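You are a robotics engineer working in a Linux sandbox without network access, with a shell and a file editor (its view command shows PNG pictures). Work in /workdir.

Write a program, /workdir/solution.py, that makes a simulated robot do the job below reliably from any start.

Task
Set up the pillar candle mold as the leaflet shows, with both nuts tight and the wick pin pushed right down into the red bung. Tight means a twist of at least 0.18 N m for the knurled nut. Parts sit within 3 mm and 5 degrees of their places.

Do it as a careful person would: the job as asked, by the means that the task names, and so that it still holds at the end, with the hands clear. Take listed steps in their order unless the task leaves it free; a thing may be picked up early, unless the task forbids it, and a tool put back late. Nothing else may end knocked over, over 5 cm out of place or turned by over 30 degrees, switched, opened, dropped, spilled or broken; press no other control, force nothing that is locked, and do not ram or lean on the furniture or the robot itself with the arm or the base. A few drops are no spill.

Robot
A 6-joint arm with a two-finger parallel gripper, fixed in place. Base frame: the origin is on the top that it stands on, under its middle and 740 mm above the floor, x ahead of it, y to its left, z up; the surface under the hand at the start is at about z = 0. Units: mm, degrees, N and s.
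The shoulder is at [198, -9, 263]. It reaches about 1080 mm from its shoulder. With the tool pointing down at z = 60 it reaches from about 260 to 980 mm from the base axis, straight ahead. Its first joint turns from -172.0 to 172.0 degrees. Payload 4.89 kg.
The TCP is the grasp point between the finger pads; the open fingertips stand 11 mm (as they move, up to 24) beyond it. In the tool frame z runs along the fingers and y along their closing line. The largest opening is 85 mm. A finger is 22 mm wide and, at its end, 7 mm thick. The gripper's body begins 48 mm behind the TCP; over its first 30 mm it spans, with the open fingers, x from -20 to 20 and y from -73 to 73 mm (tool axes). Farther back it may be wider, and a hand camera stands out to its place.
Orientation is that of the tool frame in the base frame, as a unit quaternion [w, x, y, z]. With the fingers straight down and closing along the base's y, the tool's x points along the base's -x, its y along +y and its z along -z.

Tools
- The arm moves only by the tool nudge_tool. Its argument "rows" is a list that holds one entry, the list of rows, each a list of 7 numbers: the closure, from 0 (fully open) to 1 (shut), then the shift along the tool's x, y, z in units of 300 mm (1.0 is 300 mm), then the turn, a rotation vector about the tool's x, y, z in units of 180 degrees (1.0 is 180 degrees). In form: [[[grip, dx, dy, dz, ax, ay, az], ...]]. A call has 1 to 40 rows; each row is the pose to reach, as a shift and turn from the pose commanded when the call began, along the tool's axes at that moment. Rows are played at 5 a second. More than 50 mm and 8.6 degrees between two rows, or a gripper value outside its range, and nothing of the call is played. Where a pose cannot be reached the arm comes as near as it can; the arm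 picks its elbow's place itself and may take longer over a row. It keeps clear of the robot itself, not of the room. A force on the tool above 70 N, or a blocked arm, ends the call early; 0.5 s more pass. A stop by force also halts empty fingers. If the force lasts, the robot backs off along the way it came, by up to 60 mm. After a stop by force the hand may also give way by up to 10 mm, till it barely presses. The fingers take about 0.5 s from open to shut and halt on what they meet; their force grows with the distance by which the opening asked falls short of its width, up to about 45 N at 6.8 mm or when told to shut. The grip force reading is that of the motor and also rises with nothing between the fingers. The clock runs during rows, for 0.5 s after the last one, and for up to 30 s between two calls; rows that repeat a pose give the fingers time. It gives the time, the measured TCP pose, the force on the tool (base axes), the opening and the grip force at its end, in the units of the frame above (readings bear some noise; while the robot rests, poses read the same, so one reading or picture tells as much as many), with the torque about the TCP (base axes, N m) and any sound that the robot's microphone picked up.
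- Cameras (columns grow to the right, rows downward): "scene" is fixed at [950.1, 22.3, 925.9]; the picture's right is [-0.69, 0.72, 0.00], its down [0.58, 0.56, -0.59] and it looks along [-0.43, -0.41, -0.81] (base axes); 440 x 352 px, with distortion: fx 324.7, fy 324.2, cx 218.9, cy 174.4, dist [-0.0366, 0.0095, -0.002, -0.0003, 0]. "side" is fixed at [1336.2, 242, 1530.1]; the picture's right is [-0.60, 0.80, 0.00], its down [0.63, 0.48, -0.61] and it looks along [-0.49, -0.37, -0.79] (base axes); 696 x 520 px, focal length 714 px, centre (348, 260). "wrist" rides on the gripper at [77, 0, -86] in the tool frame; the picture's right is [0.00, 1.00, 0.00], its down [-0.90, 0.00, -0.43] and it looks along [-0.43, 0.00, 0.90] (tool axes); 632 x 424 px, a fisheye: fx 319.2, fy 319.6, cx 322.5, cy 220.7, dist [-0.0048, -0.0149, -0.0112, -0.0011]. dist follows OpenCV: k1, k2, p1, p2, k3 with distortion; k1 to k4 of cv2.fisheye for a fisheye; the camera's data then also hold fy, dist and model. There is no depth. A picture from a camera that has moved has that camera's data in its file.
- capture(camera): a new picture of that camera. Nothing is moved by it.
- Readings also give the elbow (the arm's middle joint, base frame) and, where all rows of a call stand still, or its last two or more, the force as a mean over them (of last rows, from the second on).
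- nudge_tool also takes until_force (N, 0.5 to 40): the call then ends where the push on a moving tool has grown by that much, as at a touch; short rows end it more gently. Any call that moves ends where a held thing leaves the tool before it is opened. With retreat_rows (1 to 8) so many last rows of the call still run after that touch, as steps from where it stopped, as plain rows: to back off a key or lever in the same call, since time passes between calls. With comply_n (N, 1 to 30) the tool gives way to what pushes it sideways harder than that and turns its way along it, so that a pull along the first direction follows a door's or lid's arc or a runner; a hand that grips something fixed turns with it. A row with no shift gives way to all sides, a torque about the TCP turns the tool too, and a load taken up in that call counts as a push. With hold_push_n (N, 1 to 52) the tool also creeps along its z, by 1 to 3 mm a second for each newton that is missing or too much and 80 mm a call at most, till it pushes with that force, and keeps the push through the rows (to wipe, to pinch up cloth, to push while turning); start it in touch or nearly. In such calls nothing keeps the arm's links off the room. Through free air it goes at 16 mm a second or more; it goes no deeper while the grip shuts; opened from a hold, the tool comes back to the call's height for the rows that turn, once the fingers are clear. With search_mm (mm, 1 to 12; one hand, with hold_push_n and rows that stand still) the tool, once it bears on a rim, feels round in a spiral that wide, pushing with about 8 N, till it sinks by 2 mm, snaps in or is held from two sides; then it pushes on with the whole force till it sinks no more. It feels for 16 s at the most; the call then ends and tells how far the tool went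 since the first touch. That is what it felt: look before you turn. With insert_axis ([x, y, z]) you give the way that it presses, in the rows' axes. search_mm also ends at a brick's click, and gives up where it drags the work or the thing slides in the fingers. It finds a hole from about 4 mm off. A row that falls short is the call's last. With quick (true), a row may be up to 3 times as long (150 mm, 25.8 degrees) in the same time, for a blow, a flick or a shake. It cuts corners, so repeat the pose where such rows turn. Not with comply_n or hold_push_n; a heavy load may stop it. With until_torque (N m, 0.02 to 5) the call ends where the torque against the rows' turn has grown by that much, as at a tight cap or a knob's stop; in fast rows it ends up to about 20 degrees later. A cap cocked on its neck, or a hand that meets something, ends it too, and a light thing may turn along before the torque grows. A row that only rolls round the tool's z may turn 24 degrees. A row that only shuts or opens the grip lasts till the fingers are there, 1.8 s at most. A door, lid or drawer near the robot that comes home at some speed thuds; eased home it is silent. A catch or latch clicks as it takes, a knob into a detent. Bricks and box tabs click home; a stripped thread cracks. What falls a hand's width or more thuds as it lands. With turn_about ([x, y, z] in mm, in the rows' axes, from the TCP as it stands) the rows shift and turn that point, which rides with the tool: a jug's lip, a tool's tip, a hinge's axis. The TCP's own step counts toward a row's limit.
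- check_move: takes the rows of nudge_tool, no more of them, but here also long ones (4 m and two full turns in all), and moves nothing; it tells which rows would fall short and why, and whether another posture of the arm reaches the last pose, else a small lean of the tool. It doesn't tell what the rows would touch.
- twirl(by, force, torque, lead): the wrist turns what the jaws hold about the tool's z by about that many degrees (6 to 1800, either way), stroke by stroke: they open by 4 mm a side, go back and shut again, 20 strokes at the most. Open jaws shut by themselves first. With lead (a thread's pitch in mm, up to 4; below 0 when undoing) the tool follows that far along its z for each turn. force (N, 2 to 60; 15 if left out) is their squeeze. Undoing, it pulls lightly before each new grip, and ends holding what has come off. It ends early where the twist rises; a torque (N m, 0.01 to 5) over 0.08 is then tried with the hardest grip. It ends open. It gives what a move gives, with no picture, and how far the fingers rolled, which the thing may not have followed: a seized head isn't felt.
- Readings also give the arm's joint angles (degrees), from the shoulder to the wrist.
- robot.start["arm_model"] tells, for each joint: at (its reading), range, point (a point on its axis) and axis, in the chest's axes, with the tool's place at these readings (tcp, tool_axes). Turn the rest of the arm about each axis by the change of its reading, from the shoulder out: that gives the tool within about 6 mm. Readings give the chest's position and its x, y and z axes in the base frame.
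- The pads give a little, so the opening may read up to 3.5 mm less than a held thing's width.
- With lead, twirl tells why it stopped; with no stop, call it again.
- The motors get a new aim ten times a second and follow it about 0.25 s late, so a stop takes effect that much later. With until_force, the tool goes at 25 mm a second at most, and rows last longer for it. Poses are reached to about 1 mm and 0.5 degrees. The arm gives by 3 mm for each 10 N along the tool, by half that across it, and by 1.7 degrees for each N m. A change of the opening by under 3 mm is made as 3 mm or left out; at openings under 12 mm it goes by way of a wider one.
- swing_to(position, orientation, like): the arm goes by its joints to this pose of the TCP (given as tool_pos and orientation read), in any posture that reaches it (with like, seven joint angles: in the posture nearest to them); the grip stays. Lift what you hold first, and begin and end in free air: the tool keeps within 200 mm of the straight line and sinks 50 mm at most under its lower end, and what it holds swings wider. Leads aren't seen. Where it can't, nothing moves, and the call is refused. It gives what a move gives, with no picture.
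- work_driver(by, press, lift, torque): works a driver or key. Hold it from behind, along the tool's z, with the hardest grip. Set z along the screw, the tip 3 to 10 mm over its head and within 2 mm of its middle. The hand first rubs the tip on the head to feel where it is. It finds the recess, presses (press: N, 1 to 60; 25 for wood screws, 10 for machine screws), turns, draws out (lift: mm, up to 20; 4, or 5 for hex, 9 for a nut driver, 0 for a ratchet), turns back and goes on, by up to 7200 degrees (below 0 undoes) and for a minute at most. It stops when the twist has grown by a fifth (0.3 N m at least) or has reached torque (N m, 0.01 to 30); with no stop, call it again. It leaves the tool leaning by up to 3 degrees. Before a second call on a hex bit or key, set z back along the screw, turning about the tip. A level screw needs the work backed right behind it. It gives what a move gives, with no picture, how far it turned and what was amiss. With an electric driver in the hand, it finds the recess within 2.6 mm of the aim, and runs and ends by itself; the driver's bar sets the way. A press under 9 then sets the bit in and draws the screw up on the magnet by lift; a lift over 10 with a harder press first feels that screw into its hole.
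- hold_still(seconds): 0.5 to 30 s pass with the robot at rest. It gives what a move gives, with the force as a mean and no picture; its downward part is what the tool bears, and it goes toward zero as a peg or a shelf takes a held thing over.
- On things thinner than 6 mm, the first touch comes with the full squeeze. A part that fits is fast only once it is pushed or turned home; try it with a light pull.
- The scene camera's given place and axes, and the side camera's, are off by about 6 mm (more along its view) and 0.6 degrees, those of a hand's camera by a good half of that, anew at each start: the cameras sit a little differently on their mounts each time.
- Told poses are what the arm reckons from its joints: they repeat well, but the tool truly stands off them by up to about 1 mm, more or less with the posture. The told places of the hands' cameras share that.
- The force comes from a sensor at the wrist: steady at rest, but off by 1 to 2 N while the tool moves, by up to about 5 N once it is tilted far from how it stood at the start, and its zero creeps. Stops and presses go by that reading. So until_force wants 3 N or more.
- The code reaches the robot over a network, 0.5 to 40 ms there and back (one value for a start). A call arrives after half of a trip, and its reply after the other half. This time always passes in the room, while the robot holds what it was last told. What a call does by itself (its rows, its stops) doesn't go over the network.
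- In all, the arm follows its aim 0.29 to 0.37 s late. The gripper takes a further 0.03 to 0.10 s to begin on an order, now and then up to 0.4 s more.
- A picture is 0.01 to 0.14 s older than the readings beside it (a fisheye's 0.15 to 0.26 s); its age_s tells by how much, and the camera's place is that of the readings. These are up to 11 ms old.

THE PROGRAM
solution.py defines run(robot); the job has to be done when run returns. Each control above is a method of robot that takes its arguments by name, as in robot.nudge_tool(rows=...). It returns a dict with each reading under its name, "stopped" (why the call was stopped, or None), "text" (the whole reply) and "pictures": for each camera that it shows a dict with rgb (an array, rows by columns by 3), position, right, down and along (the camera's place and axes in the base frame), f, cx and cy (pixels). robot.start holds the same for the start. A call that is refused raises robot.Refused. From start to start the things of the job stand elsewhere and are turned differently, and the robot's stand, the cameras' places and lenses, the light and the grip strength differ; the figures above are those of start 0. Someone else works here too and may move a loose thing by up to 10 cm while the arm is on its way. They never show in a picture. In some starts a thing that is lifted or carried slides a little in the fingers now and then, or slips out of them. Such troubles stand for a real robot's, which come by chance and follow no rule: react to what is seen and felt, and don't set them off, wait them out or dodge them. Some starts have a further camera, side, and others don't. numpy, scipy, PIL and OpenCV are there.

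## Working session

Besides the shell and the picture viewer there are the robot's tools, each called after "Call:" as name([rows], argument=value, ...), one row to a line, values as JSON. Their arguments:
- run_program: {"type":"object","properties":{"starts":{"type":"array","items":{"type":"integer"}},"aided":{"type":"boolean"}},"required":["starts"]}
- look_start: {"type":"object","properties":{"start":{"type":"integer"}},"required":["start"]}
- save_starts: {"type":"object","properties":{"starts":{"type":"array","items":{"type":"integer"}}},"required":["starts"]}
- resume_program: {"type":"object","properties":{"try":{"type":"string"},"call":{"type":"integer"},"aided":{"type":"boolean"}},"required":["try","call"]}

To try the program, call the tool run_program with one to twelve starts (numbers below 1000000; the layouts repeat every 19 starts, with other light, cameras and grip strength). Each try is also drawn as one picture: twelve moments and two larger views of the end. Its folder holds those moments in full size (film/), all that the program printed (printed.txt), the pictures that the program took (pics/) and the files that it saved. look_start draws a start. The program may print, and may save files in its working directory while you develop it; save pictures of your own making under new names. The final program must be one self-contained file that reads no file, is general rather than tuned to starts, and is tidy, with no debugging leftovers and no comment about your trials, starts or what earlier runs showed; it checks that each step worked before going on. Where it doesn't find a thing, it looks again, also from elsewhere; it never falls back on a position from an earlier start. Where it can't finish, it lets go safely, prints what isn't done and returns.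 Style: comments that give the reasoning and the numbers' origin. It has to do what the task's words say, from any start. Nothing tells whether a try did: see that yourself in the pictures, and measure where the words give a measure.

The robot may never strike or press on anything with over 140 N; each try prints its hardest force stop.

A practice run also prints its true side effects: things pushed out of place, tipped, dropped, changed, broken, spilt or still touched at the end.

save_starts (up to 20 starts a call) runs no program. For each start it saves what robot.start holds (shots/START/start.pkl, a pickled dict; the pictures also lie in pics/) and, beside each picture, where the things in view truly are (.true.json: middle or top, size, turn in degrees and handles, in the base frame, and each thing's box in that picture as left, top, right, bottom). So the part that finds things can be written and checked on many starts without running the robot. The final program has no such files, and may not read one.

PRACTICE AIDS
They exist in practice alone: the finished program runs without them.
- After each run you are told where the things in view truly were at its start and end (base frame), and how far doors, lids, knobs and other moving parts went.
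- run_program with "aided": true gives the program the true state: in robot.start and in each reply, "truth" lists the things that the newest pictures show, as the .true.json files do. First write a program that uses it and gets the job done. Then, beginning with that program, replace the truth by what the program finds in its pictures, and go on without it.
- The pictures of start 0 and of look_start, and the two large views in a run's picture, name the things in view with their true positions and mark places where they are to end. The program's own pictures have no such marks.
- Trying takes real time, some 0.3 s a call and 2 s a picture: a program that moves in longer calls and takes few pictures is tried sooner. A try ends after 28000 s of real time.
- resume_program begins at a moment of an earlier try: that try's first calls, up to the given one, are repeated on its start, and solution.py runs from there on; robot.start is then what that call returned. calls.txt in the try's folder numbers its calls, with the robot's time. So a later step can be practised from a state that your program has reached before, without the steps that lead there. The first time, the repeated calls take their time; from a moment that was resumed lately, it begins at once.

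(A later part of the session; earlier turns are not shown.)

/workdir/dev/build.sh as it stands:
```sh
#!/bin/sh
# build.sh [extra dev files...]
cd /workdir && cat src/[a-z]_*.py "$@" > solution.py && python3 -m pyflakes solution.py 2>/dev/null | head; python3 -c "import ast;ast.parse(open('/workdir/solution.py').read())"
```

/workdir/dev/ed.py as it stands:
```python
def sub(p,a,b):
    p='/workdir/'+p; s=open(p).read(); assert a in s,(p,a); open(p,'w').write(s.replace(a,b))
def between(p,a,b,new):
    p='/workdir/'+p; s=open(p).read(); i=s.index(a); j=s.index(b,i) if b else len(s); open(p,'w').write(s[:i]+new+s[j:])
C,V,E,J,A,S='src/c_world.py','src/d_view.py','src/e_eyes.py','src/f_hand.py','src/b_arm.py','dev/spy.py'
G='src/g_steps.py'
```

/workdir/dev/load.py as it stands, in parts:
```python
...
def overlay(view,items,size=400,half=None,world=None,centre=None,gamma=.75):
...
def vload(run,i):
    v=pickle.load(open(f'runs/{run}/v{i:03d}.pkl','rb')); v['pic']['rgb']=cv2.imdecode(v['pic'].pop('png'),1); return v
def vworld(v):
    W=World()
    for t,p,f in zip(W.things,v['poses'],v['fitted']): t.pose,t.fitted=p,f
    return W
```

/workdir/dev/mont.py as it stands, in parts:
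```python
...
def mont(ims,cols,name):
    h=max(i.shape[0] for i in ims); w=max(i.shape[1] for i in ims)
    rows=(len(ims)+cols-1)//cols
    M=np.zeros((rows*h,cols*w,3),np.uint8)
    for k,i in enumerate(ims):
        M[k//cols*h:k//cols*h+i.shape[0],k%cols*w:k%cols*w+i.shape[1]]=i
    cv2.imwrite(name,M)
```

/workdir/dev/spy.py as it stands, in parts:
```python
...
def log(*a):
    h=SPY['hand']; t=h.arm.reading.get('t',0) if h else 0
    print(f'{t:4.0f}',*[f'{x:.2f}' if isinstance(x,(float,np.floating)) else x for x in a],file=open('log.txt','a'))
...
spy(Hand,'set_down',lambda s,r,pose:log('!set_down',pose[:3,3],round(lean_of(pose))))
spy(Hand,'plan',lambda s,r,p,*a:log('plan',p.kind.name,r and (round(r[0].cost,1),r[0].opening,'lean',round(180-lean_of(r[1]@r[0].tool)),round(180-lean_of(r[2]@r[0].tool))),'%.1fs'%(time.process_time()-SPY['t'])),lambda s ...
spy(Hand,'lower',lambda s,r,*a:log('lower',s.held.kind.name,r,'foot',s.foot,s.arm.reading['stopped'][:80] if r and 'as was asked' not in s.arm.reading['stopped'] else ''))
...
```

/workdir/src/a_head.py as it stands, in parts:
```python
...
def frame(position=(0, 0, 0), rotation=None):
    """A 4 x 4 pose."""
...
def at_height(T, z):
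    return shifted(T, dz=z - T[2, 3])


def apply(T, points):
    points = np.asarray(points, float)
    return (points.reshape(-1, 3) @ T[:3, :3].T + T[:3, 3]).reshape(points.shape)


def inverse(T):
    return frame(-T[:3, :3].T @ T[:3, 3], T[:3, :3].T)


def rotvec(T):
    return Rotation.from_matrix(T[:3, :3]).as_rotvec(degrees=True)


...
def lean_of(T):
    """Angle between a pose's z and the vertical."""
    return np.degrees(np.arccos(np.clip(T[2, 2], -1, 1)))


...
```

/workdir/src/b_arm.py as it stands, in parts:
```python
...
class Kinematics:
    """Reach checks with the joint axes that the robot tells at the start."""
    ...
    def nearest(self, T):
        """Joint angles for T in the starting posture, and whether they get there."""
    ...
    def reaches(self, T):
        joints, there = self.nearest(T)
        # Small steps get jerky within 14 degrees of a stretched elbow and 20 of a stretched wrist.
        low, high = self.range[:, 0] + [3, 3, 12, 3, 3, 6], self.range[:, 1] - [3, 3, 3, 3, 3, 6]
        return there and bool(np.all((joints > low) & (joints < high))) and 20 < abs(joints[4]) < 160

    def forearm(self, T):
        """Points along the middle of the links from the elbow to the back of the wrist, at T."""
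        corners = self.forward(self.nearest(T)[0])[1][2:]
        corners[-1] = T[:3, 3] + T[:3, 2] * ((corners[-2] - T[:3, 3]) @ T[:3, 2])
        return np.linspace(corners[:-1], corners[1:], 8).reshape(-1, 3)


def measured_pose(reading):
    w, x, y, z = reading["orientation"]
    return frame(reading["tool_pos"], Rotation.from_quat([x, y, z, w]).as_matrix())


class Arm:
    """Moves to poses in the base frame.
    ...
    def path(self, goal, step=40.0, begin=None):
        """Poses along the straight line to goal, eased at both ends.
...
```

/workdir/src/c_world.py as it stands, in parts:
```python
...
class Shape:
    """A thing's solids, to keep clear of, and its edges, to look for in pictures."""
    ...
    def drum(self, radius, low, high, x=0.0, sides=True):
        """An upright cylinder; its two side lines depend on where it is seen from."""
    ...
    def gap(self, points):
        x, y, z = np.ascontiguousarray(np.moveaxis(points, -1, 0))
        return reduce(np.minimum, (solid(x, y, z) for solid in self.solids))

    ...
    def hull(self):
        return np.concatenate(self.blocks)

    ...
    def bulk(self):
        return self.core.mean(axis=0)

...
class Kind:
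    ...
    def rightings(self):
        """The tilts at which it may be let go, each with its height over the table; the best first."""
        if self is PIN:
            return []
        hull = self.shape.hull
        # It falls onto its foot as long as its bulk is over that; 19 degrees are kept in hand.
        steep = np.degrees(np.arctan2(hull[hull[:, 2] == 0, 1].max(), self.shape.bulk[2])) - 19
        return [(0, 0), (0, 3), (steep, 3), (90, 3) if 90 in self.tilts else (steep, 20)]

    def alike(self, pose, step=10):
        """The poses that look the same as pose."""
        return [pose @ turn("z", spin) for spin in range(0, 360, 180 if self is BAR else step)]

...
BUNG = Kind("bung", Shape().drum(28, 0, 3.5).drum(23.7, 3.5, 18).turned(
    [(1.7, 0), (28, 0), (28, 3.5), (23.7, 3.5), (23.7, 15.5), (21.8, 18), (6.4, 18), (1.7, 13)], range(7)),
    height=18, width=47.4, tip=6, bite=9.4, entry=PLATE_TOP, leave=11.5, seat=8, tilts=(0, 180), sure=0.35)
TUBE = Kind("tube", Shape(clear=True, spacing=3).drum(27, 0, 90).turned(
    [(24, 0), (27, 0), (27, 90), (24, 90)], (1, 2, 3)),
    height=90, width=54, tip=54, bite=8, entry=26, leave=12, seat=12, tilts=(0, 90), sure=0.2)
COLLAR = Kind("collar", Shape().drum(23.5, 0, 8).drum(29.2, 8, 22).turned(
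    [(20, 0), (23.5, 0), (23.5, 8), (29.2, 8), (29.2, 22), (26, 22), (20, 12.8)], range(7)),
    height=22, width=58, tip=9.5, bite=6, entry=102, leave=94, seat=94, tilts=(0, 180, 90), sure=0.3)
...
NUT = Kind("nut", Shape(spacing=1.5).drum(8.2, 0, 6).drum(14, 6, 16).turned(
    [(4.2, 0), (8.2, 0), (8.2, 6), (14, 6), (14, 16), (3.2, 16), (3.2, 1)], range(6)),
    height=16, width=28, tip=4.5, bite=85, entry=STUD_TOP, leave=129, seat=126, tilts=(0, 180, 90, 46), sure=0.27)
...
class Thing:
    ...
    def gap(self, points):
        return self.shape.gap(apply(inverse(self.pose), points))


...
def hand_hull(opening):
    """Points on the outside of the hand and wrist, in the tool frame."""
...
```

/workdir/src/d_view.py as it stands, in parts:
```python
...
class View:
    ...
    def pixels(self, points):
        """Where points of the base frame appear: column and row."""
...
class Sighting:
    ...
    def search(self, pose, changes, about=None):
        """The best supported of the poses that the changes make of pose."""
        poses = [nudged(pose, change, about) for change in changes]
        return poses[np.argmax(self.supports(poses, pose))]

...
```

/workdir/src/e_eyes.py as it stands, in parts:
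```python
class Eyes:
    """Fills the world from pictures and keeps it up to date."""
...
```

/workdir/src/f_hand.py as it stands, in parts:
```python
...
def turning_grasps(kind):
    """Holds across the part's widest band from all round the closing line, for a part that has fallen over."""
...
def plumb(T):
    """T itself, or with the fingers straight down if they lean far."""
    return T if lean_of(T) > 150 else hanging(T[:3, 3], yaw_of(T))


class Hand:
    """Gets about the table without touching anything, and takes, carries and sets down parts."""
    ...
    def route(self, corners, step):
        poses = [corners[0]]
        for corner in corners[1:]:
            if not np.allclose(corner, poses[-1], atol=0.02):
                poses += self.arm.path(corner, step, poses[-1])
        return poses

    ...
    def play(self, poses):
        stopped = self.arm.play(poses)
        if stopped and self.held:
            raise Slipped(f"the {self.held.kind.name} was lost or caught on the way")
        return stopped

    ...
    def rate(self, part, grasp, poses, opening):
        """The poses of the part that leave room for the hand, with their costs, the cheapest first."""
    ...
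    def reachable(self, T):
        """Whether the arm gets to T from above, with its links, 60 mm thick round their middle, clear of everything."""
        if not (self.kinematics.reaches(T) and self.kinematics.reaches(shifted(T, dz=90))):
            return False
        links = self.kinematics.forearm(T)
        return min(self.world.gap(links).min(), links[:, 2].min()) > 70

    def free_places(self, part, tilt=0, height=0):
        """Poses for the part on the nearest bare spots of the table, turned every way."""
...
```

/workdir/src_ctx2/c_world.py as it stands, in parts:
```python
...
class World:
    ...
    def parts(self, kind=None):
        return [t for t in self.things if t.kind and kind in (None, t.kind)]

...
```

Call:
run_program(starts=[0,2,4,9], aided=true)

```text
start 0: the program ran to its end; ended at 724 s after 291 calls; force stops 0; side effects: none; picture: runs/021_start0/film.png
truly, at the start (base frame, mm): silicone bung middle [733.0, -241.0, 9.0], turned 62.0 degrees; clear mold tube middle [637.0, -203.0, 45.0], turned 74.0 degrees; pouring collar middle [787.0, -344.0, 11.0], turned -18.0 degrees; clamp bar middle [332.0, -263.0, 5.0], turned -173.0 degrees; wick pin middle [401.0, -415.0, 73.0], turned 180.0 degrees; knurled nut middle [483.0, -285.0, 8.0], turned 155.0 degrees; knurled nut middle [339.0, -407.0, 8.0], turned -27.0 degrees; short cream pillar candle middle [33.0, -652.0, 30.0], turned 165.0 degrees; tall cream pillar candle middle [-50.0, -674.0, 40.0], turned -171.0 degrees
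truly, at the end (base frame, mm): silicone bung middle [601.0, -34.0, 9.0], turned 58.0 degrees; clear mold tube middle [634.0, -205.0, 45.0], turned 73.0 degrees; pouring collar middle [787.0, -344.0, 11.0], turned -18.0 degrees; clamp bar middle [332.0, -263.0, 5.0], turned -173.0 degrees; wick pin middle [401.0, -415.0, 73.0], turned 180.0 degrees; knurled nut middle [483.0, -285.0, 8.0], turned 155.0 degrees; knurled nut middle [339.0, -407.0, 8.0], turned -27.0 degrees
Not done: the bung could not be fitted

start 2: the program ran to its end; ended at 723 s after 291 calls; force stops 0; side effects: none; picture: runs/021_start2/film.png
truly, at the start (base frame, mm): silicone bung middle [548.0, -70.0, 9.0], turned -20.0 degrees; clear mold tube middle [667.0, -114.0, 45.0], turned 156.0 degrees; pouring collar middle [797.0, -244.0, 11.0], turned 112.0 degrees; clamp bar middle [363.0, -104.0, 5.0], turned 61.0 degrees; wick pin middle [301.0, -315.0, 73.0], turned 180.0 degrees; knurled nut middle [334.0, -216.0, 8.0], turned -23.0 degrees; knurled nut middle [273.0, -364.0, 8.0], turned 56.0 degrees; leaflet middle [550.0, -470.0, 133.0], turned 173.0 degrees
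truly, at the end (base frame, mm): silicone bung middle [621.0, 6.0, 9.0], turned -138.0 degrees; clear mold tube middle [667.0, -114.0, 45.0], turned 156.0 degrees; pouring collar middle [797.0, -244.0, 11.0], turned 112.0 degrees; clamp bar middle [363.0, -104.0, 5.0], turned 61.0 degrees; wick pin middle [301.0, -315.0, 73.0], turned 180.0 degrees; knurled nut middle [334.0, -216.0, 8.0], turned -23.0 degrees; knurled nut middle [273.0, -364.0, 8.0], turned 56.0 degrees
Not done: the bung could not be fitted

start 4: the program ran to its end; ended at 753 s after 291 calls; force stops 0; side effects: none; picture: runs/021_start4/film.png
truly, at the start (base frame, mm): silicone bung middle [295.0, -351.0, 9.0], turned -97.0 degrees; clear mold tube middle [160.0, -659.0, 45.0], turned 43.0 degrees; pouring collar middle [191.0, -420.0, 11.0], turned -62.0 degrees; clamp bar middle [414.0, -781.0, 5.0], turned 89.0 degrees; wick pin middle [365.0, -749.0, 73.0], turned -90.0 degrees; knurled nut middle [286.0, -708.0, 8.0], turned -56.0 degrees; knurled nut middle [278.0, -919.0, 8.0], turned -128.0 degrees
truly, at the end (base frame, mm): 
Not done: the bung could not be fitted

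start 9: the program ran to its end; ended at 726 s after 293 calls; force stops 0; side effects: none; picture: runs/021_start9/film.png
truly, at the start (base frame, mm): silicone bung middle [733.0, -187.0, 9.0], turned 103.0 degrees; clear mold tube middle [563.0, -408.0, 45.0], turned 167.0 degrees; pouring collar middle [768.0, -300.0, 11.0], turned 173.0 degrees; clamp bar middle [557.0, -217.0, 5.0], turned 154.0 degrees; wick pin middle [401.0, -415.0, 73.0], turned 180.0 degrees; knurled nut middle [433.0, -219.0, 8.0], turned 145.0 degrees; knurled nut middle [412.0, -318.0, 8.0], turned -175.0 degrees; leaflet middle [525.0, -611.0, 133.0], turned 177.0 degrees
truly, at the end (base frame, mm): silicone bung middle [720.0, -94.0, 9.0], turned -131.0 degrees; clear mold tube middle [563.0, -408.0, 45.0], turned 167.0 degrees; pouring collar middle [768.0, -305.0, 11.0], turned 171.0 degrees; clamp bar middle [557.0, -217.0, 5.0], turned 154.0 degrees; wick pin middle [401.0, -415.0, 73.0], turned 180.0 degrees; knurled nut middle [433.0, -219.0, 8.0], turned 145.0 degrees; knurled nut middle [412.0, -318.0, 8.0], turned -175.0 degrees
Not done: the bung could not be fitted
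```

```bash
cd /workdir; sed -n 10,40p runs/021_start0/log.txt | cut -c1-170 | sed 's/  */ /g'; grep -h 'RAISE\|exam' runs/021_start{2,4,9}/log.txt | cut -c1-150 | sed 's/  */ /g'| awk 'NR%24<5'
```

```text
 35 find nut True v6 q=0.42 (array([ 338.1, -406.9, 0. ]), 0)
 35 find tube True v6 q=0.47 (array([ 636.2, -202.6, 0. ]), 0)
 35 plan bung (0.0, 61.4, 'lean', 0, 0) 0.2s
 44 follow bung True v7 q=0.75,0.75 moved 0.9 err[-0.3 -0.4 0. ] tilt0/0
 46 follow bung True v8 q=0.75,0.75 moved 0.2 err[-0.1 -0.4 0. ] tilt0/0
 52 in_hand bung v9 q= w 41.90 d [-0.2 0.1 0. ] 0.00 err[ 0.5 -0.1 -0.5] tilt0/0
 56 RAISE play Slipped the bung was lost or caught on the way sabotage thud [ 633.1 -310. 197.1]
 85 !examine bung True v14 q= rough [ 695.2 -236.6 7.6] 180 q 0.79 0.88 1.0s
 85 plan bung None 0.0s
 85 plan bung None 1.5s
 85 plan bung None 1.5s
 85 plan bung None 1.6s
 85 plan bung None 1.6s
 85 plan bung (0.0, np.float64(68.0), 'lean', 15, 15) 0.7s
 97 follow bung True v15 q=0.72,0.72 moved 1.3 
 100 follow bung True v16 q=0.72,0.72 moved 0.3 
 105 in_hand bung v17 q= w 50.40 d [ 0.6 -0.2 0.2] 0.00 err[ 1.3 -0.4 -1.2] tilt180/180
 117 !set_down [599.2 -33.9 20. ] 180
 144 !examine bung True v22 q= rough [600.1 -33. 7.6] 180 q 0.83 0.89 1.5s
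 144 plan bung None 0.0s
 144 plan bung None 1.8s
 144 plan bung None 1.8s
 144 plan bung None 1.8s
 144 plan bung None 1.8s
 144 plan bung (0.0, np.float64(68.0), 'lean', 5, 5) 0.5s
 159 follow bung True v23 q=0.72,0.72 moved 0.3 
 161 follow bung True v24 q=0.71,0.71 moved 0.6 
 161 follow collar False v24 q=0.17,0.00 moved 0.0 
 166 in_hand bung v25 q= w 50.90 d [ 0.1 -0. 0. ] -0.00 err[ 1.1 0.3 -0.7] tilt180/180
 175 !set_down [599.2 -33.9 20. ] 180
 202 !examine bung True v30 q= rough [600.2 -33.1 7.6] 180 q 0.83 0.90 err[-1.4 0.8 0. ] tilt180/180 1.6s
 57 RAISE play Slipped the bung was lost or caught on the way sabotage thud [ 540.1 -102. 182.7]
 85 !examine bung True v14 q= rough [601.4 -61.6 7.6] 180 q 0.82 0.89 err[ 0.5 -0.6 0. ] tilt180/180 1.5s
 143 !examine bung True v22 q= rough [622.3 6.3 7.6] 180 q 0.82 0.89 err[1.9 0.9 0. ] tilt180/180 1.4s
 202 !examine bung True v30 q= rough [622.5 6.3 7.6] 180 q 0.82 0.89 err[ 1.5 -0.3 0. ] tilt180/180 1.1s
 512 !examine bung True v70 q= rough [ 346.5 -370.3 7.6] 180 q 0.83 0.90 err[-0.3 0.2 0. ] tilt180/180 1.2s
 573 !examine bung True v78 q= rough [ 346.8 -369.9 7.6] 180 q 0.83 0.90 err[0.5 0.8 0. ] tilt180/180 1.2s
 634 !examine bung True v86 q= rough [ 347.1 -370.2 7.6] 180 q 0.83 0.90 1.4s
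 694 !examine bung True v94 q= rough [ 346.7 -370. 7.6] 180 q 0.83 0.90 1.1s
 753 !examine bung True v102 q= rough [ 346.5 -369.9 7.6] 180 q 0.82 0.90 1.1s
```

```bash
cd /workdir; cat > tmp/hp.py <<'E'
exec(open('dev/load.py').read())
class FA: pass
def hand_for(v,start=0):
    s=pickle.load(open(f'shots/{start}/start.pkl','rb')); h=Hand.__new__(Hand); h.world=vworld(v); h.kinematics=Kinematics(s); h.held=None
    e=h.eyes=Eyes.__new__(Eyes); e.world=h.world; e.outline=v['outline']; e.lens=np.array([77.,0,-86]); return h
def spitch(T):
    return round(np.degrees(np.arctan2(T[2,0],-T[2,2])))
E
python3 - <<'E'
exec(open('tmp/hp.py').read())
v=vload('021_start0',15); h=hand_for(v); part=h.world.parts[0]
print(BUNG.rightings,COLLAR.rightings,NUT.rightings,TUBE.rightings)
for g in turning_grasps(BUNG):
    if g.cost>2: continue
    r=h.rate(part,g,BUNG.alike(part.pose),g.opening); ok=[p for c,p in r if h.reachable(p@g.tool)]
    if r:
        out=[]
        for tl,ht in ((55,3),(55,20),(55,30)):
            rr=h.rate(part,g,h.free_places(part,tl,ht),64); out.append((len(rr),sum(h.reachable(p@g.tool) for c,p in rr),rr and spitch(rr[0][1]@g.tool)))
        print(g.cost,spitch(r[0][1]@g.tool),len(r),len(ok),out)
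E
```

```text
[(0, 0), (0, 3), (np.float64(50.55217859017466), 3), (np.float64(50.55217859017466), 20)] [(0, 0), (0, 3), (np.float64(41.92655560241273), 3), (90, 3)] [(0, 0), (0, 3), (np.float64(19.939891512638972), 3), (90, 3)] [(0, 0), (0, 3), (np.float64(15.874537045595389), 3), (90, 3)]
0.0 5 20 17 [(0, 0, []), (0, 0, []), (0, 0, [])]
1.75 5 20 17 [(0, 0, []), (0, 0, []), (0, 0, [])]
0.0 15 11 11 [(0, 0, []), (0, 0, []), (0, 0, [])]
1.75 15 14 12 [(0, 0, []), (0, 0, []), (0, 0, [])]
0.0 25 11 11 [(0, 0, []), (0, 0, []), (0, 0, [])]
1.75 25 13 13 [(0, 0, []), (0, 0, []), (0, 0, [])]
0.0 35 11 11 [(0, 0, []), (0, 0, []), (0, 0, [])]
1.75 35 12 12 [(0, 0, []), (0, 0, []), (0, 0, [])]
1.75 45 11 11 [(0, 0, []), (0, 0, []), (0, 0, [])]
0.0 55 10 7 [(0, 0, []), (0, 0, []), (0, 0, [])]
1.75 55 12 9 [(0, 0, []), (0, 0, []), (0, 0, [])]
1.75 65 8 2 [(0, 0, []), (0, 0, []), (31, np.int64(23), -60)]
1.75 -45 7 6 [(0, 0, []), (29, np.int64(10), 80), (29, np.int64(10), 80)]
0.0 -35 11 8 [(0, 0, []), (0, 0, []), (0, 0, [])]
1.75 -35 12 9 [(0, 0, []), (0, 0, []), (0, 0, [])]
0.0 -25 11 8 [(0, 0, []), (0, 0, []), (0, 0, [])]
1.75 -25 13 10 [(0, 0, []), (0, 0, []), (0, 0, [])]
0.0 -15 11 8 [(0, 0, []), (0, 0, []), (0, 0, [])]
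1.75 -15 12 9 [(0, 0, []), (0, 0, []), (0, 0, [])]
0.0 -5 20 17 [(0, 0, []), (0, 0, []), (0, 0, [])]
1.75 -5 20 17 [(0, 0, []), (0, 0, []), (0, 0, [])]
```

```bash
cd /workdir; python3 - <<'E'
exec(open('dev/ed.py').read())
between(C,"        # It falls onto its foot","    def alike",'''        # It falls onto its foot as long as its bulk is over that; 14 degrees are kept in hand.
        steep = np.degrees(np.arctan2(hull[hull[:, 2] == 0, 1].max(), self.shape.bulk[2])) - 14
        # One that is upside down takes two turns by way of its side, or, if it can't lie so, a short drop.
        return [(0, 0), (0, 3), (steep, 3), *([(90, 3)] if 90 in self.tilts else [(steep, 20), (steep, 32)])]

''')
sub(S,"log('plan',p.kind.name,r and (round(r[0].cost,1),r[0].opening,","r and log('plan',p.kind.name,r and (round(float(r[0].cost),1),float(r[0].opening),")
E
dev/build.sh dev/spy.py dev/sab.py
cat > dev/sabsum.py <<'E'
import glob,re,sys,os
for run in sorted(sum((glob.glob('runs/'+p) for p in sys.argv[1:]),[]),key=lambda f:(f.split('_')[0],int(f.split('start')[1]))):
    L=open(run+'/log.txt').read().splitlines(); out=[]
    for l in L:
        l=re.sub(r'\s+',' ',l).strip().replace('[ ','[').replace(' ]',']'); w=l.split()
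        if w[1]=='!examine':
            e=re.search(r'rough \[(.*?)\] (\d+)(?: q (\S+) (\S+))?(?: err\[(.*?)\] tilt(\d+)/(\d+))?',l)
            out.append(f"{w[2]}@{w[4]} "+(f"q{e[3]} t{e[6]}/{e[7]} e{max(abs(float(x)) for x in e[5].split()):.0f}" if e[5] else f"q{e[3]} r{e[2]}" if e[3] else f"NO[{e[1]}]")+(f" z{float(e[1].split()[2]):.0f}" if float(e[1].split()[2])>30 else ''))
        elif w[1]=='!set_down': out.append('>'+w[-1])
        elif w[1]=='RAISE': out.append('\n    *' if 'sabotage' in l else '{'+' '.join(w[4:14])+'}')
        elif w[1]=='grope': out.append('grope'+w[3])
    print(run[5:],'DONE' if 'DONE' in L[-1] else 'FAILED',L[-1].split()[0],' '.join(out)[:int(os.environ.get('N',1100))])
E
```

```text
(no output)
```

Call:
run_program(starts=[0,2,4,9], aided=true)

```text
start 0: the program ran to its end; ended at 766 s after 407 calls; force stops 0; side effects: mold nut was dropped, not set down; mold tube was dropped, not set down; mold bridge was dropped, not set down; picture: runs/022_start0/film.png
truly, at the start (base frame, mm): silicone bung middle [733.0, -241.0, 9.0], turned 62.0 degrees; clear mold tube middle [637.0, -203.0, 45.0], turned 74.0 degrees; pouring collar middle [787.0, -344.0, 11.0], turned -18.0 degrees; clamp bar middle [332.0, -263.0, 5.0], turned -173.0 degrees; wick pin middle [401.0, -415.0, 73.0], turned 180.0 degrees; knurled nut middle [483.0, -285.0, 8.0], turned 155.0 degrees; knurled nut middle [339.0, -407.0, 8.0], turned -27.0 degrees; short cream pillar candle middle [33.0, -652.0, 30.0], turned 165.0 degrees; tall cream pillar candle middle [-50.0, -674.0, 40.0], turned -171.0 degrees
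truly, at the end (base frame, mm): silicone bung middle [600.0, -333.0, 17.0], turned -83.0 degrees; clear mold tube middle [600.0, -333.0, 57.0], turned 71.0 degrees; pouring collar middle [600.0, -333.0, 105.0], turned 105.0 degrees; clamp bar middle [600.0, -334.0, 121.0], turned 179.0 degrees; wick pin middle [487.0, -462.0, 5.0], turned 89.0 degrees; knurled nut middle [656.0, -334.0, 140.0], turned 66.0 degrees; knurled nut middle [544.0, -334.0, 140.0], turned 99.0 degrees; leaflet middle [666.0, -575.0, 133.0], turned 178.0 degrees
Not done: there is no room to take the pin

start 2: the program ran to its end; ended at 472 s after 240 calls; force stops 0; side effects: mold bridge was dropped, not set down; mold tube was dropped, not set down; picture: runs/022_start2/film.png
truly, at the start (base frame, mm): silicone bung middle [548.0, -70.0, 9.0], turned -20.0 degrees; clear mold tube middle [667.0, -114.0, 45.0], turned 156.0 degrees; pouring collar middle [797.0, -244.0, 11.0], turned 112.0 degrees; clamp bar middle [363.0, -104.0, 5.0], turned 61.0 degrees; wick pin middle [301.0, -315.0, 73.0], turned 180.0 degrees; knurled nut middle [334.0, -216.0, 8.0], turned -23.0 degrees; knurled nut middle [273.0, -364.0, 8.0], turned 56.0 degrees; leaflet middle [550.0, -470.0, 133.0], turned 173.0 degrees
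truly, at the end (base frame, mm): silicone bung middle [500.0, -234.0, 17.0], turned -73.0 degrees; clear mold tube middle [500.0, -233.0, 57.0], turned -20.0 degrees; pouring collar middle [500.0, -233.0, 105.0], turned 93.0 degrees; clamp bar middle [355.0, -107.0, 11.0], turned 36.0 degrees; wick pin middle [301.0, -315.0, 73.0], turned 180.0 degrees; knurled nut middle [334.0, -216.0, 8.0], turned -23.0 degrees; knurled nut middle [273.0, -364.0, 8.0], turned 56.0 degrees; leaflet middle [550.0, -470.0, 133.0], turned 173.0 degrees
Not done: there is no room to take the bar

start 4: the program ran to its end; ended at 111 s after 42 calls; force stops 1, the hardest at 99 N; side effects: none; picture: runs/022_start4/film.png
truly, at the start (base frame, mm): silicone bung middle [295.0, -351.0, 9.0], turned -97.0 degrees; clear mold tube middle [160.0, -659.0, 45.0], turned 43.0 degrees; pouring collar middle [191.0, -420.0, 11.0], turned -62.0 degrees; clamp bar middle [414.0, -781.0, 5.0], turned 89.0 degrees; wick pin middle [365.0, -749.0, 73.0], turned -90.0 degrees; knurled nut middle [286.0, -708.0, 8.0], turned -56.0 degrees; knurled nut middle [278.0, -919.0, 8.0], turned -128.0 degrees
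truly, at the end (base frame, mm): silicone bung middle [299.0, -450.0, 13.0], turned 88.0 degrees; clear mold tube middle [160.0, -659.0, 45.0], turned 43.0 degrees; pouring collar middle [191.0, -420.0, 11.0], turned -62.0 degrees; clamp bar middle [414.0, -781.0, 5.0], turned 89.0 degrees; wick pin middle [365.0, -749.0, 73.0], turned -90.0 degrees; knurled nut middle [286.0, -708.0, 8.0], turned -56.0 degrees; knurled nut middle [278.0, -919.0, 8.0], turned -128.0 degrees; leaflet middle [566.0, -613.0, 133.0], turned -93.0 degrees
Not done: the arm did not get to [ 298. -456.   71.]: stopped in row 19: the force on the tool passed its limit at 99 N (the readings are from after the stop); the commanded pose is now the measured one

start 9: the program ran to its end; ended at 493 s after 225 calls; force stops 0; side effects: none; picture: runs/022_start9/film.png
truly, at the start (base frame, mm): silicone bung middle [733.0, -187.0, 9.0], turned 103.0 degrees; clear mold tube middle [563.0, -408.0, 45.0], turned 167.0 degrees; pouring collar middle [768.0, -300.0, 11.0], turned 173.0 degrees; clamp bar middle [557.0, -217.0, 5.0], turned 154.0 degrees; wick pin middle [401.0, -415.0, 73.0], turned 180.0 degrees; knurled nut middle [433.0, -219.0, 8.0], turned 145.0 degrees; knurled nut middle [412.0, -318.0, 8.0], turned -175.0 degrees; leaflet middle [525.0, -611.0, 133.0], turned 177.0 degrees
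truly, at the end (base frame, mm): silicone bung middle [600.0, -334.0, 17.0], turned -74.0 degrees; clear mold tube middle [599.0, -333.0, 58.0], turned 125.0 degrees; pouring collar middle [599.0, -329.0, 111.0], turned 135.0 degrees; clamp bar middle [557.0, -217.0, 5.0], turned 154.0 degrees; wick pin middle [401.0, -415.0, 73.0], turned 180.0 degrees; knurled nut middle [433.0, -219.0, 8.0], turned 145.0 degrees; knurled nut middle [410.0, -318.0, 8.0], turned -175.0 degrees; leaflet middle [525.0, -611.0, 133.0], turned 177.0 degrees
Not done: the arm did not get to [ 600. -330.  260.]: None
```

```bash
cd /workdir; python3 dev/sabsum.py '022*'
```

```text
022_start0 FAILED 766 
    * bung@v14 q0.68 t180/180 e0 >56 bung@v22 q0.84 t0/0 e0 
    * tube@v36 q0.23 t0/0 e3 z39 
    * collar@v50 q0.84 t0/0 e1 
    * bar@v64 q0.84 t0/3 e1 
    * nut@v78 q0.44 t90/90 e1 >25 nut@v86 q0.79 t0/0 e2 
    * nut@v100 q0.69 t0/0 e1 
    * pin@v114 NO[542.1 -463.6 8.7] pin@v119 q0.37 t87/87 e1 {there is no room to take the pin None None}
022_start2 FAILED 472 
    * bung@v14 q0.82 r180 >56 bung@v22 q0.82 t0/0 e2 
    * tube@v36 NO[485.6 -69.7 38.7] z39 tube@v41 q0.14 t180/0 e2 z39 
    * collar@v55 q0.81 t0/0 e2 
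    * bar@v69 q0.81 t90/89 e1 {there is no room to take the bar None None}
022_start4 FAILED 111 
    * bung@v14 q0.79 t168/170 e1 {the arm did not get to [298. -456. 71.]: stopped}
022_start9 FAILED 493 
    * bung@v15 q0.84 t0/0 e2 
    * tube@v29 q0.34 t90/90 e1 >0 tube@v37 q0.37 t180/0 e0 z39 
    * collar@v51 NO[597.3 -325. 127.1] z127 collar@v56 q0.40 t14/173 e9 z105 {the collar is not where it was None None [614.4} collar@v62 q0.35 t14/178 e10 z123 {the collar is not where it was None None [598.} collar@v68 q0.30 t14/178 e10 z123 {the collar is not where it was None None [599.4} {the arm did not get to [600. -330. 260.]: None}
```

```bash
cd /workdir; python3 - <<'E'
exec(open('tmp/hp.py').read())
ims=[]
for run,i in (('022_start4',15),('022_start0',119),('022_start2',69),('022_start9',55),('022_start9',61),('022_start2',35)):
    v=vload(run,i); ims.append(cv2.resize(v['pic']['rgb'][:,:,::-1],None,fx=.7,fy=.7,interpolation=cv2.INTER_AREA))
mont(ims,3,'tmp/a.png')
v=vload('022_start4',15); W=vworld(v); T=measured_pose(v['arm']); print(T,spitch(T))
T=at_height(T,80)
for s in (-1,1): print('stud top in tool',apply(inverse(T),apply(W.plate.pose,(56*s,0,140))))
print(W.gap(apply(T,hand_hull(68)),[W.parts[0]]).min())
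E
grep -h "sabotage" runs/022*/log.txt | awk '{print $6,$(NF-3),$(NF-2),$(NF-1),$NF}' | tr '\n' ';'; tail -8 runs/022_start9/log.txt | cut -c1-200; tail -4 runs/022_start9/calls.txt | cut -c1-300
```

```text
[[  -0.42   -0.88    0.24  298.1 ]
 [  -0.7     0.48    0.54 -456.6 ]
 [  -0.58    0.06   -0.81  139.8 ]
 [   0.      0.      0.      1.  ]] -36
stud top in tool [ -3.4   -2.92 -71.75]
stud top in tool [  74.71  -56.25 -131.74]
2.8630887188633976
bung [ 633.1 -310.2 197.8];tube [ 617.6 -267.8 229.1];collar [ 757. -342. 199.];bar [ 484.3 -302.7 196.2];nut [ 620.7 -324.3 197.9];nut [ 335. -406. 199.8];pin [ 599.1 -332.5 319.3];bung [ 540.5 -103. 182.7];tube [ 615.6 -152.3 259.2];collar [ 686.4 -239.2 199.1];bar [ 374.5 -113. 196.9];bung [ 286.6 -519.8 197.5];bung [ 650. -279.9 197.5];tube [ 595.3 -346.1 229.3];collar [ 600.2 -334.7 184.1]; 435 plan collar (1.8, 70.4, 'lean', 76, 58) 2.9s
 451 follow collar False v63 q=0.00,0.00 moved 0.0 err[ 0.1 -1.  10.3] tilt14/178
 451 RAISE fetch Slipped the collar is not where it was None None [ 598.  -318.   230.4]
 477 !examine collar True v68 q= rough [ 596.4 -333.4  122.9] 180 q 0.30 0.57 err[ 0.2 -1.  10.5] tilt14/178 1.8s
 477 plan collar (0.0, 70.4, 'lean', 67, 68) 2.5s
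 492 follow collar False v69 q=0.05,0.00 moved 0.0 err[ 0.2 -1.  10.5] tilt14/178
 492 RAISE fetch Slipped the collar is not where it was None None [ 599.4 -325.2  229.9]
 493 RAISE travel Trouble the arm did not get to [ 600. -330.  260.]: None None None [ 599.4 -325.3  229.8]
222 477.1 s capture
223 491.8 s nudge_tool
224 491.8 s capture
225 492.8 s nudge_tool
```

View /workdir/tmp/a.png

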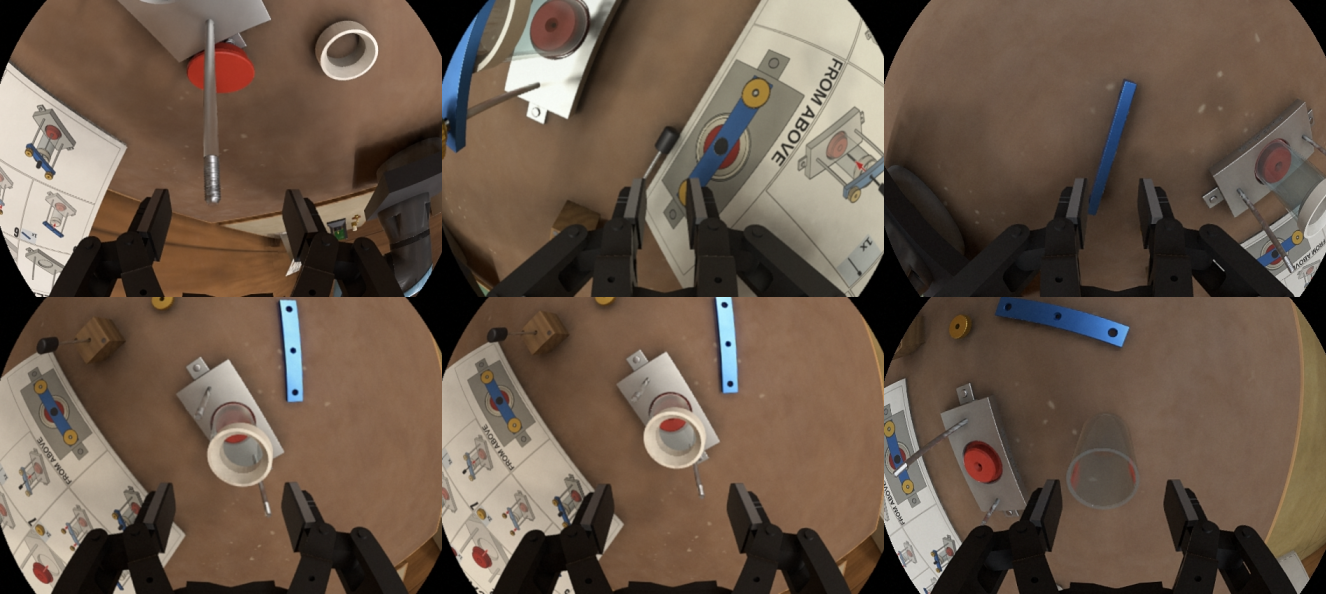

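```bash
cd /workdir; python3 - <<'E'
exec(open('tmp/hp.py').read())
v=vload('022_start9',69); h=hand_for(v,9); T=measured_pose(v['arm']); K=h.kinematics
print(v['arm']['joint angles'],K.nearest(T),spitch(T),v['arm']['text'][:300])
a=Arm.__new__(Arm); a.kinematics=K; h.arm=a
b=at_height(T,260)
for P in h.route([T,b,plumb(b)],40)[:9]: print(K.nearest(P)[0].round(),K.reaches(P))
ims=[]
for i in (65,66,67,68,69):
    v=vload('022_start2',i); t=[t for t in v['truth'] if t['name']=='clamp bar']
    w=vv(v); u=w.pixels(np.array([355.,-107,11])); ims.append(overlay(w,[(Shape().drum(.1,0,.1),frame((355,-107,0)))],300,half=120,centre=u))
mont(ims,5,'tmp/a.png')
E
```

```text
[-24.3, 37.3, 0.0, 109.3, 181.2, 149.5, 50.0] (array([-24.25,  37.29, 109.32, 181.29, 149.53,  50.05]), np.True_) -65 t: 491.8
tool_pos: [599.4, -325.2, 229.9]
orientation: [0.358, 0.618, 0.571, -0.404]
ft_force: [1.0, 2.7, 3.2]
mean force: [0.68, 3.02, 3.24]
wrist_torque: [0.22, 0.03, -0.13]
grip_width: 70.5
grasp_force: 0.1
joint angles: [-24.3, 37.3, 0.0, 109.3, 181.2, 149.5, 50.0]
elbow: [297.0, -99.2, 601.1]
j
[-24.  37. 109. 181. 150.  50.] True
[-24.  36. 109. 179. 150.  50.] True
[-24.  34. 109. 178. 150.  50.] True
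[-24.  33. 109. 176. 148.  51.] True
[-25.  31. 109. 170. 145.  53.] True
[-26.  28. 109. 164. 140.  55.] True
[-28.  25. 108. 156. 134.  57.] True
[-30.  23. 106. 149. 126.  57.] True
[-33.  21. 104. 141. 119.  57.] True
```

View /workdir/tmp/a.png

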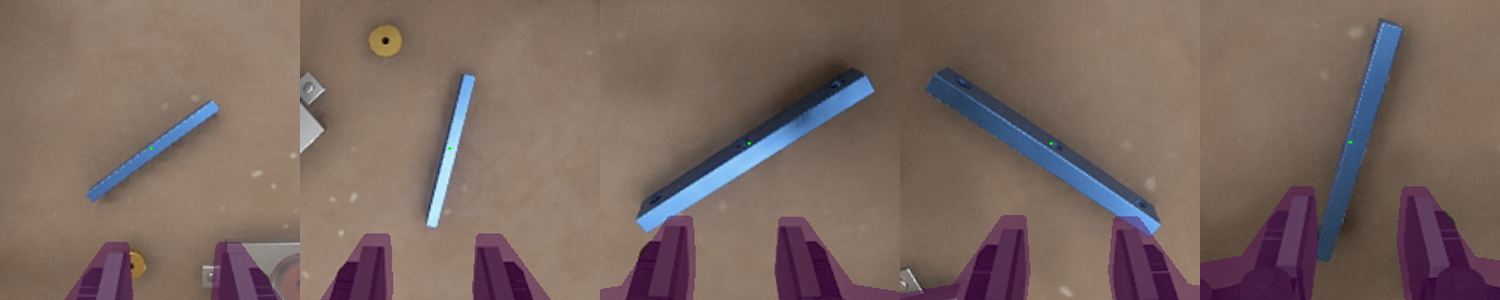

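```bash
cd /workdir; cat > dev/probe.py <<'E'

def run(robot):
    a=Arm(robot); T=a.pose
    def chk(poses):
        rows=[[0.17,*(S[:3,3]/300).tolist(),*(rotvec(S)/180).tolist()] for S in (inverse(T)@P for P in poses)]
        return robot.check_move(rows=[rows])
    b=at_height(T,260)
    o=chk(a.path(b)+a.path(plumb(b),40,b)); print({k:str(v)[:500] for k,v in o.items()})
    print(chk(a.path(plumb(T)))['text'][:400])
    print(a.play(a.path(b)+a.path(plumb(b),40,b))); print(a.reading['text'][:700])
E
dev/build.sh dev/probe.py
```

```text
(no output)
```

Call:
resume_program(try="022_start9", call=223)

```text
start 9: the program ran to its end; ended at 493 s after 3 calls; force stops 0; side effects: none; picture: runs/023_start9/film.png
truly, at the start (base frame, mm): silicone bung middle [733.0, -187.0, 9.0], turned 103.0 degrees; clear mold tube middle [563.0, -408.0, 45.0], turned 167.0 degrees; pouring collar middle [768.0, -300.0, 11.0], turned 173.0 degrees; clamp bar middle [557.0, -217.0, 5.0], turned 154.0 degrees; wick pin middle [401.0, -415.0, 73.0], turned 180.0 degrees; knurled nut middle [433.0, -219.0, 8.0], turned 145.0 degrees; knurled nut middle [412.0, -318.0, 8.0], turned -175.0 degrees; leaflet middle [525.0, -611.0, 133.0], turned 177.0 degrees
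truly, at the end (base frame, mm): silicone bung middle [600.0, -334.0, 17.0], turned -74.0 degrees; clear mold tube middle [599.0, -333.0, 58.0], turned 125.0 degrees; pouring collar middle [599.0, -329.0, 111.0], turned 135.0 degrees; clamp bar middle [557.0, -217.0, 5.0], turned 154.0 degrees; wick pin middle [401.0, -415.0, 73.0], turned 180.0 degrees; knurled nut middle [433.0, -219.0, 8.0], turned 145.0 degrees; knurled nut middle [410.0, -318.0, 8.0], turned -175.0 degrees; leaflet middle [525.0, -611.0, 133.0], turned 177.0 degrees
{'stopped': 'None', 'text': "would fall short: row 1, 2 (row 1: the arm would meet the robot's body; short by 14.0 mm and 0.0 degrees; another posture of the arm reaches the last pose)", 'would fall short': "row 1, 2 (row 1: the arm would meet the robot's body; short by 14.0 mm and 0.0 degrees; another posture of the arm reaches the last pose)", 'pictures': '{}'}
every row is in reach
None
t: 492.6
tool_pos: [599.5, -325.4, 229.7]
orientation: [0.358, 0.618, 0.571, -0.404]
ft_force: [0.8, 2.9, 3.2]
wrist_torque: [0.22, 0.01, -0.11]
grip_width: 70.5
grasp_force: 0.0
joint angles: [-24.3, 37.3, 0.0, 109.3, 181.2, 149.4, 50.0]
elbow: [296.9, -100.0, 600.9]
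out of reach, approached as far as the arm can: row 1 (row 1: the arm would meet the robot's body; short by 14.0 mm and 0.0 degrees)
joints allow a turn about the tool's z of: [120.0, -150.0]
chest position: [-0.1, -0.1, 263.0]
chest axes: [[1.0, 0.0, 0.0], [0.0, 1.0, 0.0], [0.0, 0.0, 1.0]]
```

```bash
cd /workdir; python3 - <<'E'
exec(open('tmp/hp.py').read())
def selfgap(K,T):
    f=K.forearm(T).reshape(8,3,3)[:,0]; f=np.linspace(f[0],f[-1],40)
    P=apply(T,hand_hull(70)); d=np.linalg.norm(P[:,None]-f,axis=2).min(axis=1); return d.min().round(),hand_hull(70)[d.argmin()].round()
for run in ('022_start0','022_start2','022_start9'):
    K=None; least=999
    for f in sorted(glob.glob(f'runs/{run}/v*.pkl')):
        v=pickle.load(open(f,'rb')); T=measured_pose(v['arm'])
        K=K or Kinematics(pickle.load(open(f'shots/{run[9:]}/start.pkl','rb')))
        if lean_of(T)<150: print(run,f[-7:-4],spitch(T),np.round(v['arm']['joint angles'])[4:],*selfgap(K,T))
        else: least=min(least,selfgap(K,T)[0])
    print(least)
E
```

```text
022_start0 015 -45 [ 60. 105. 164.] 99.0 [ -44.   44. -197.]
022_start0 016 -45 [ 67. 105. 164.] 99.0 [ -44.   44. -197.]
022_start0 017 -45 [ 70. 105. 164.] 99.0 [ -44.   44. -197.]
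102.0
022_start2 015 -45 [217.  72. -18.] 128.0 [  57.  -24. -197.]
022_start2 016 -45 [232.  73. -18.] 127.0 [  44.  -44. -197.]
022_start2 017 -45 [236.  72. -18.] 126.0 [  44.  -44. -197.]
103.0
022_start9 057 77 [ 27. 135. -13.] 36.0 [ 100.  -15. -115.]
022_start9 063 -75 [214. 150.  26.] 71.0 [ 20. -60. -92.]
022_start9 069 -65 [181. 150.  50.] 71.0 [ 20. -60. -92.]
103.0
```

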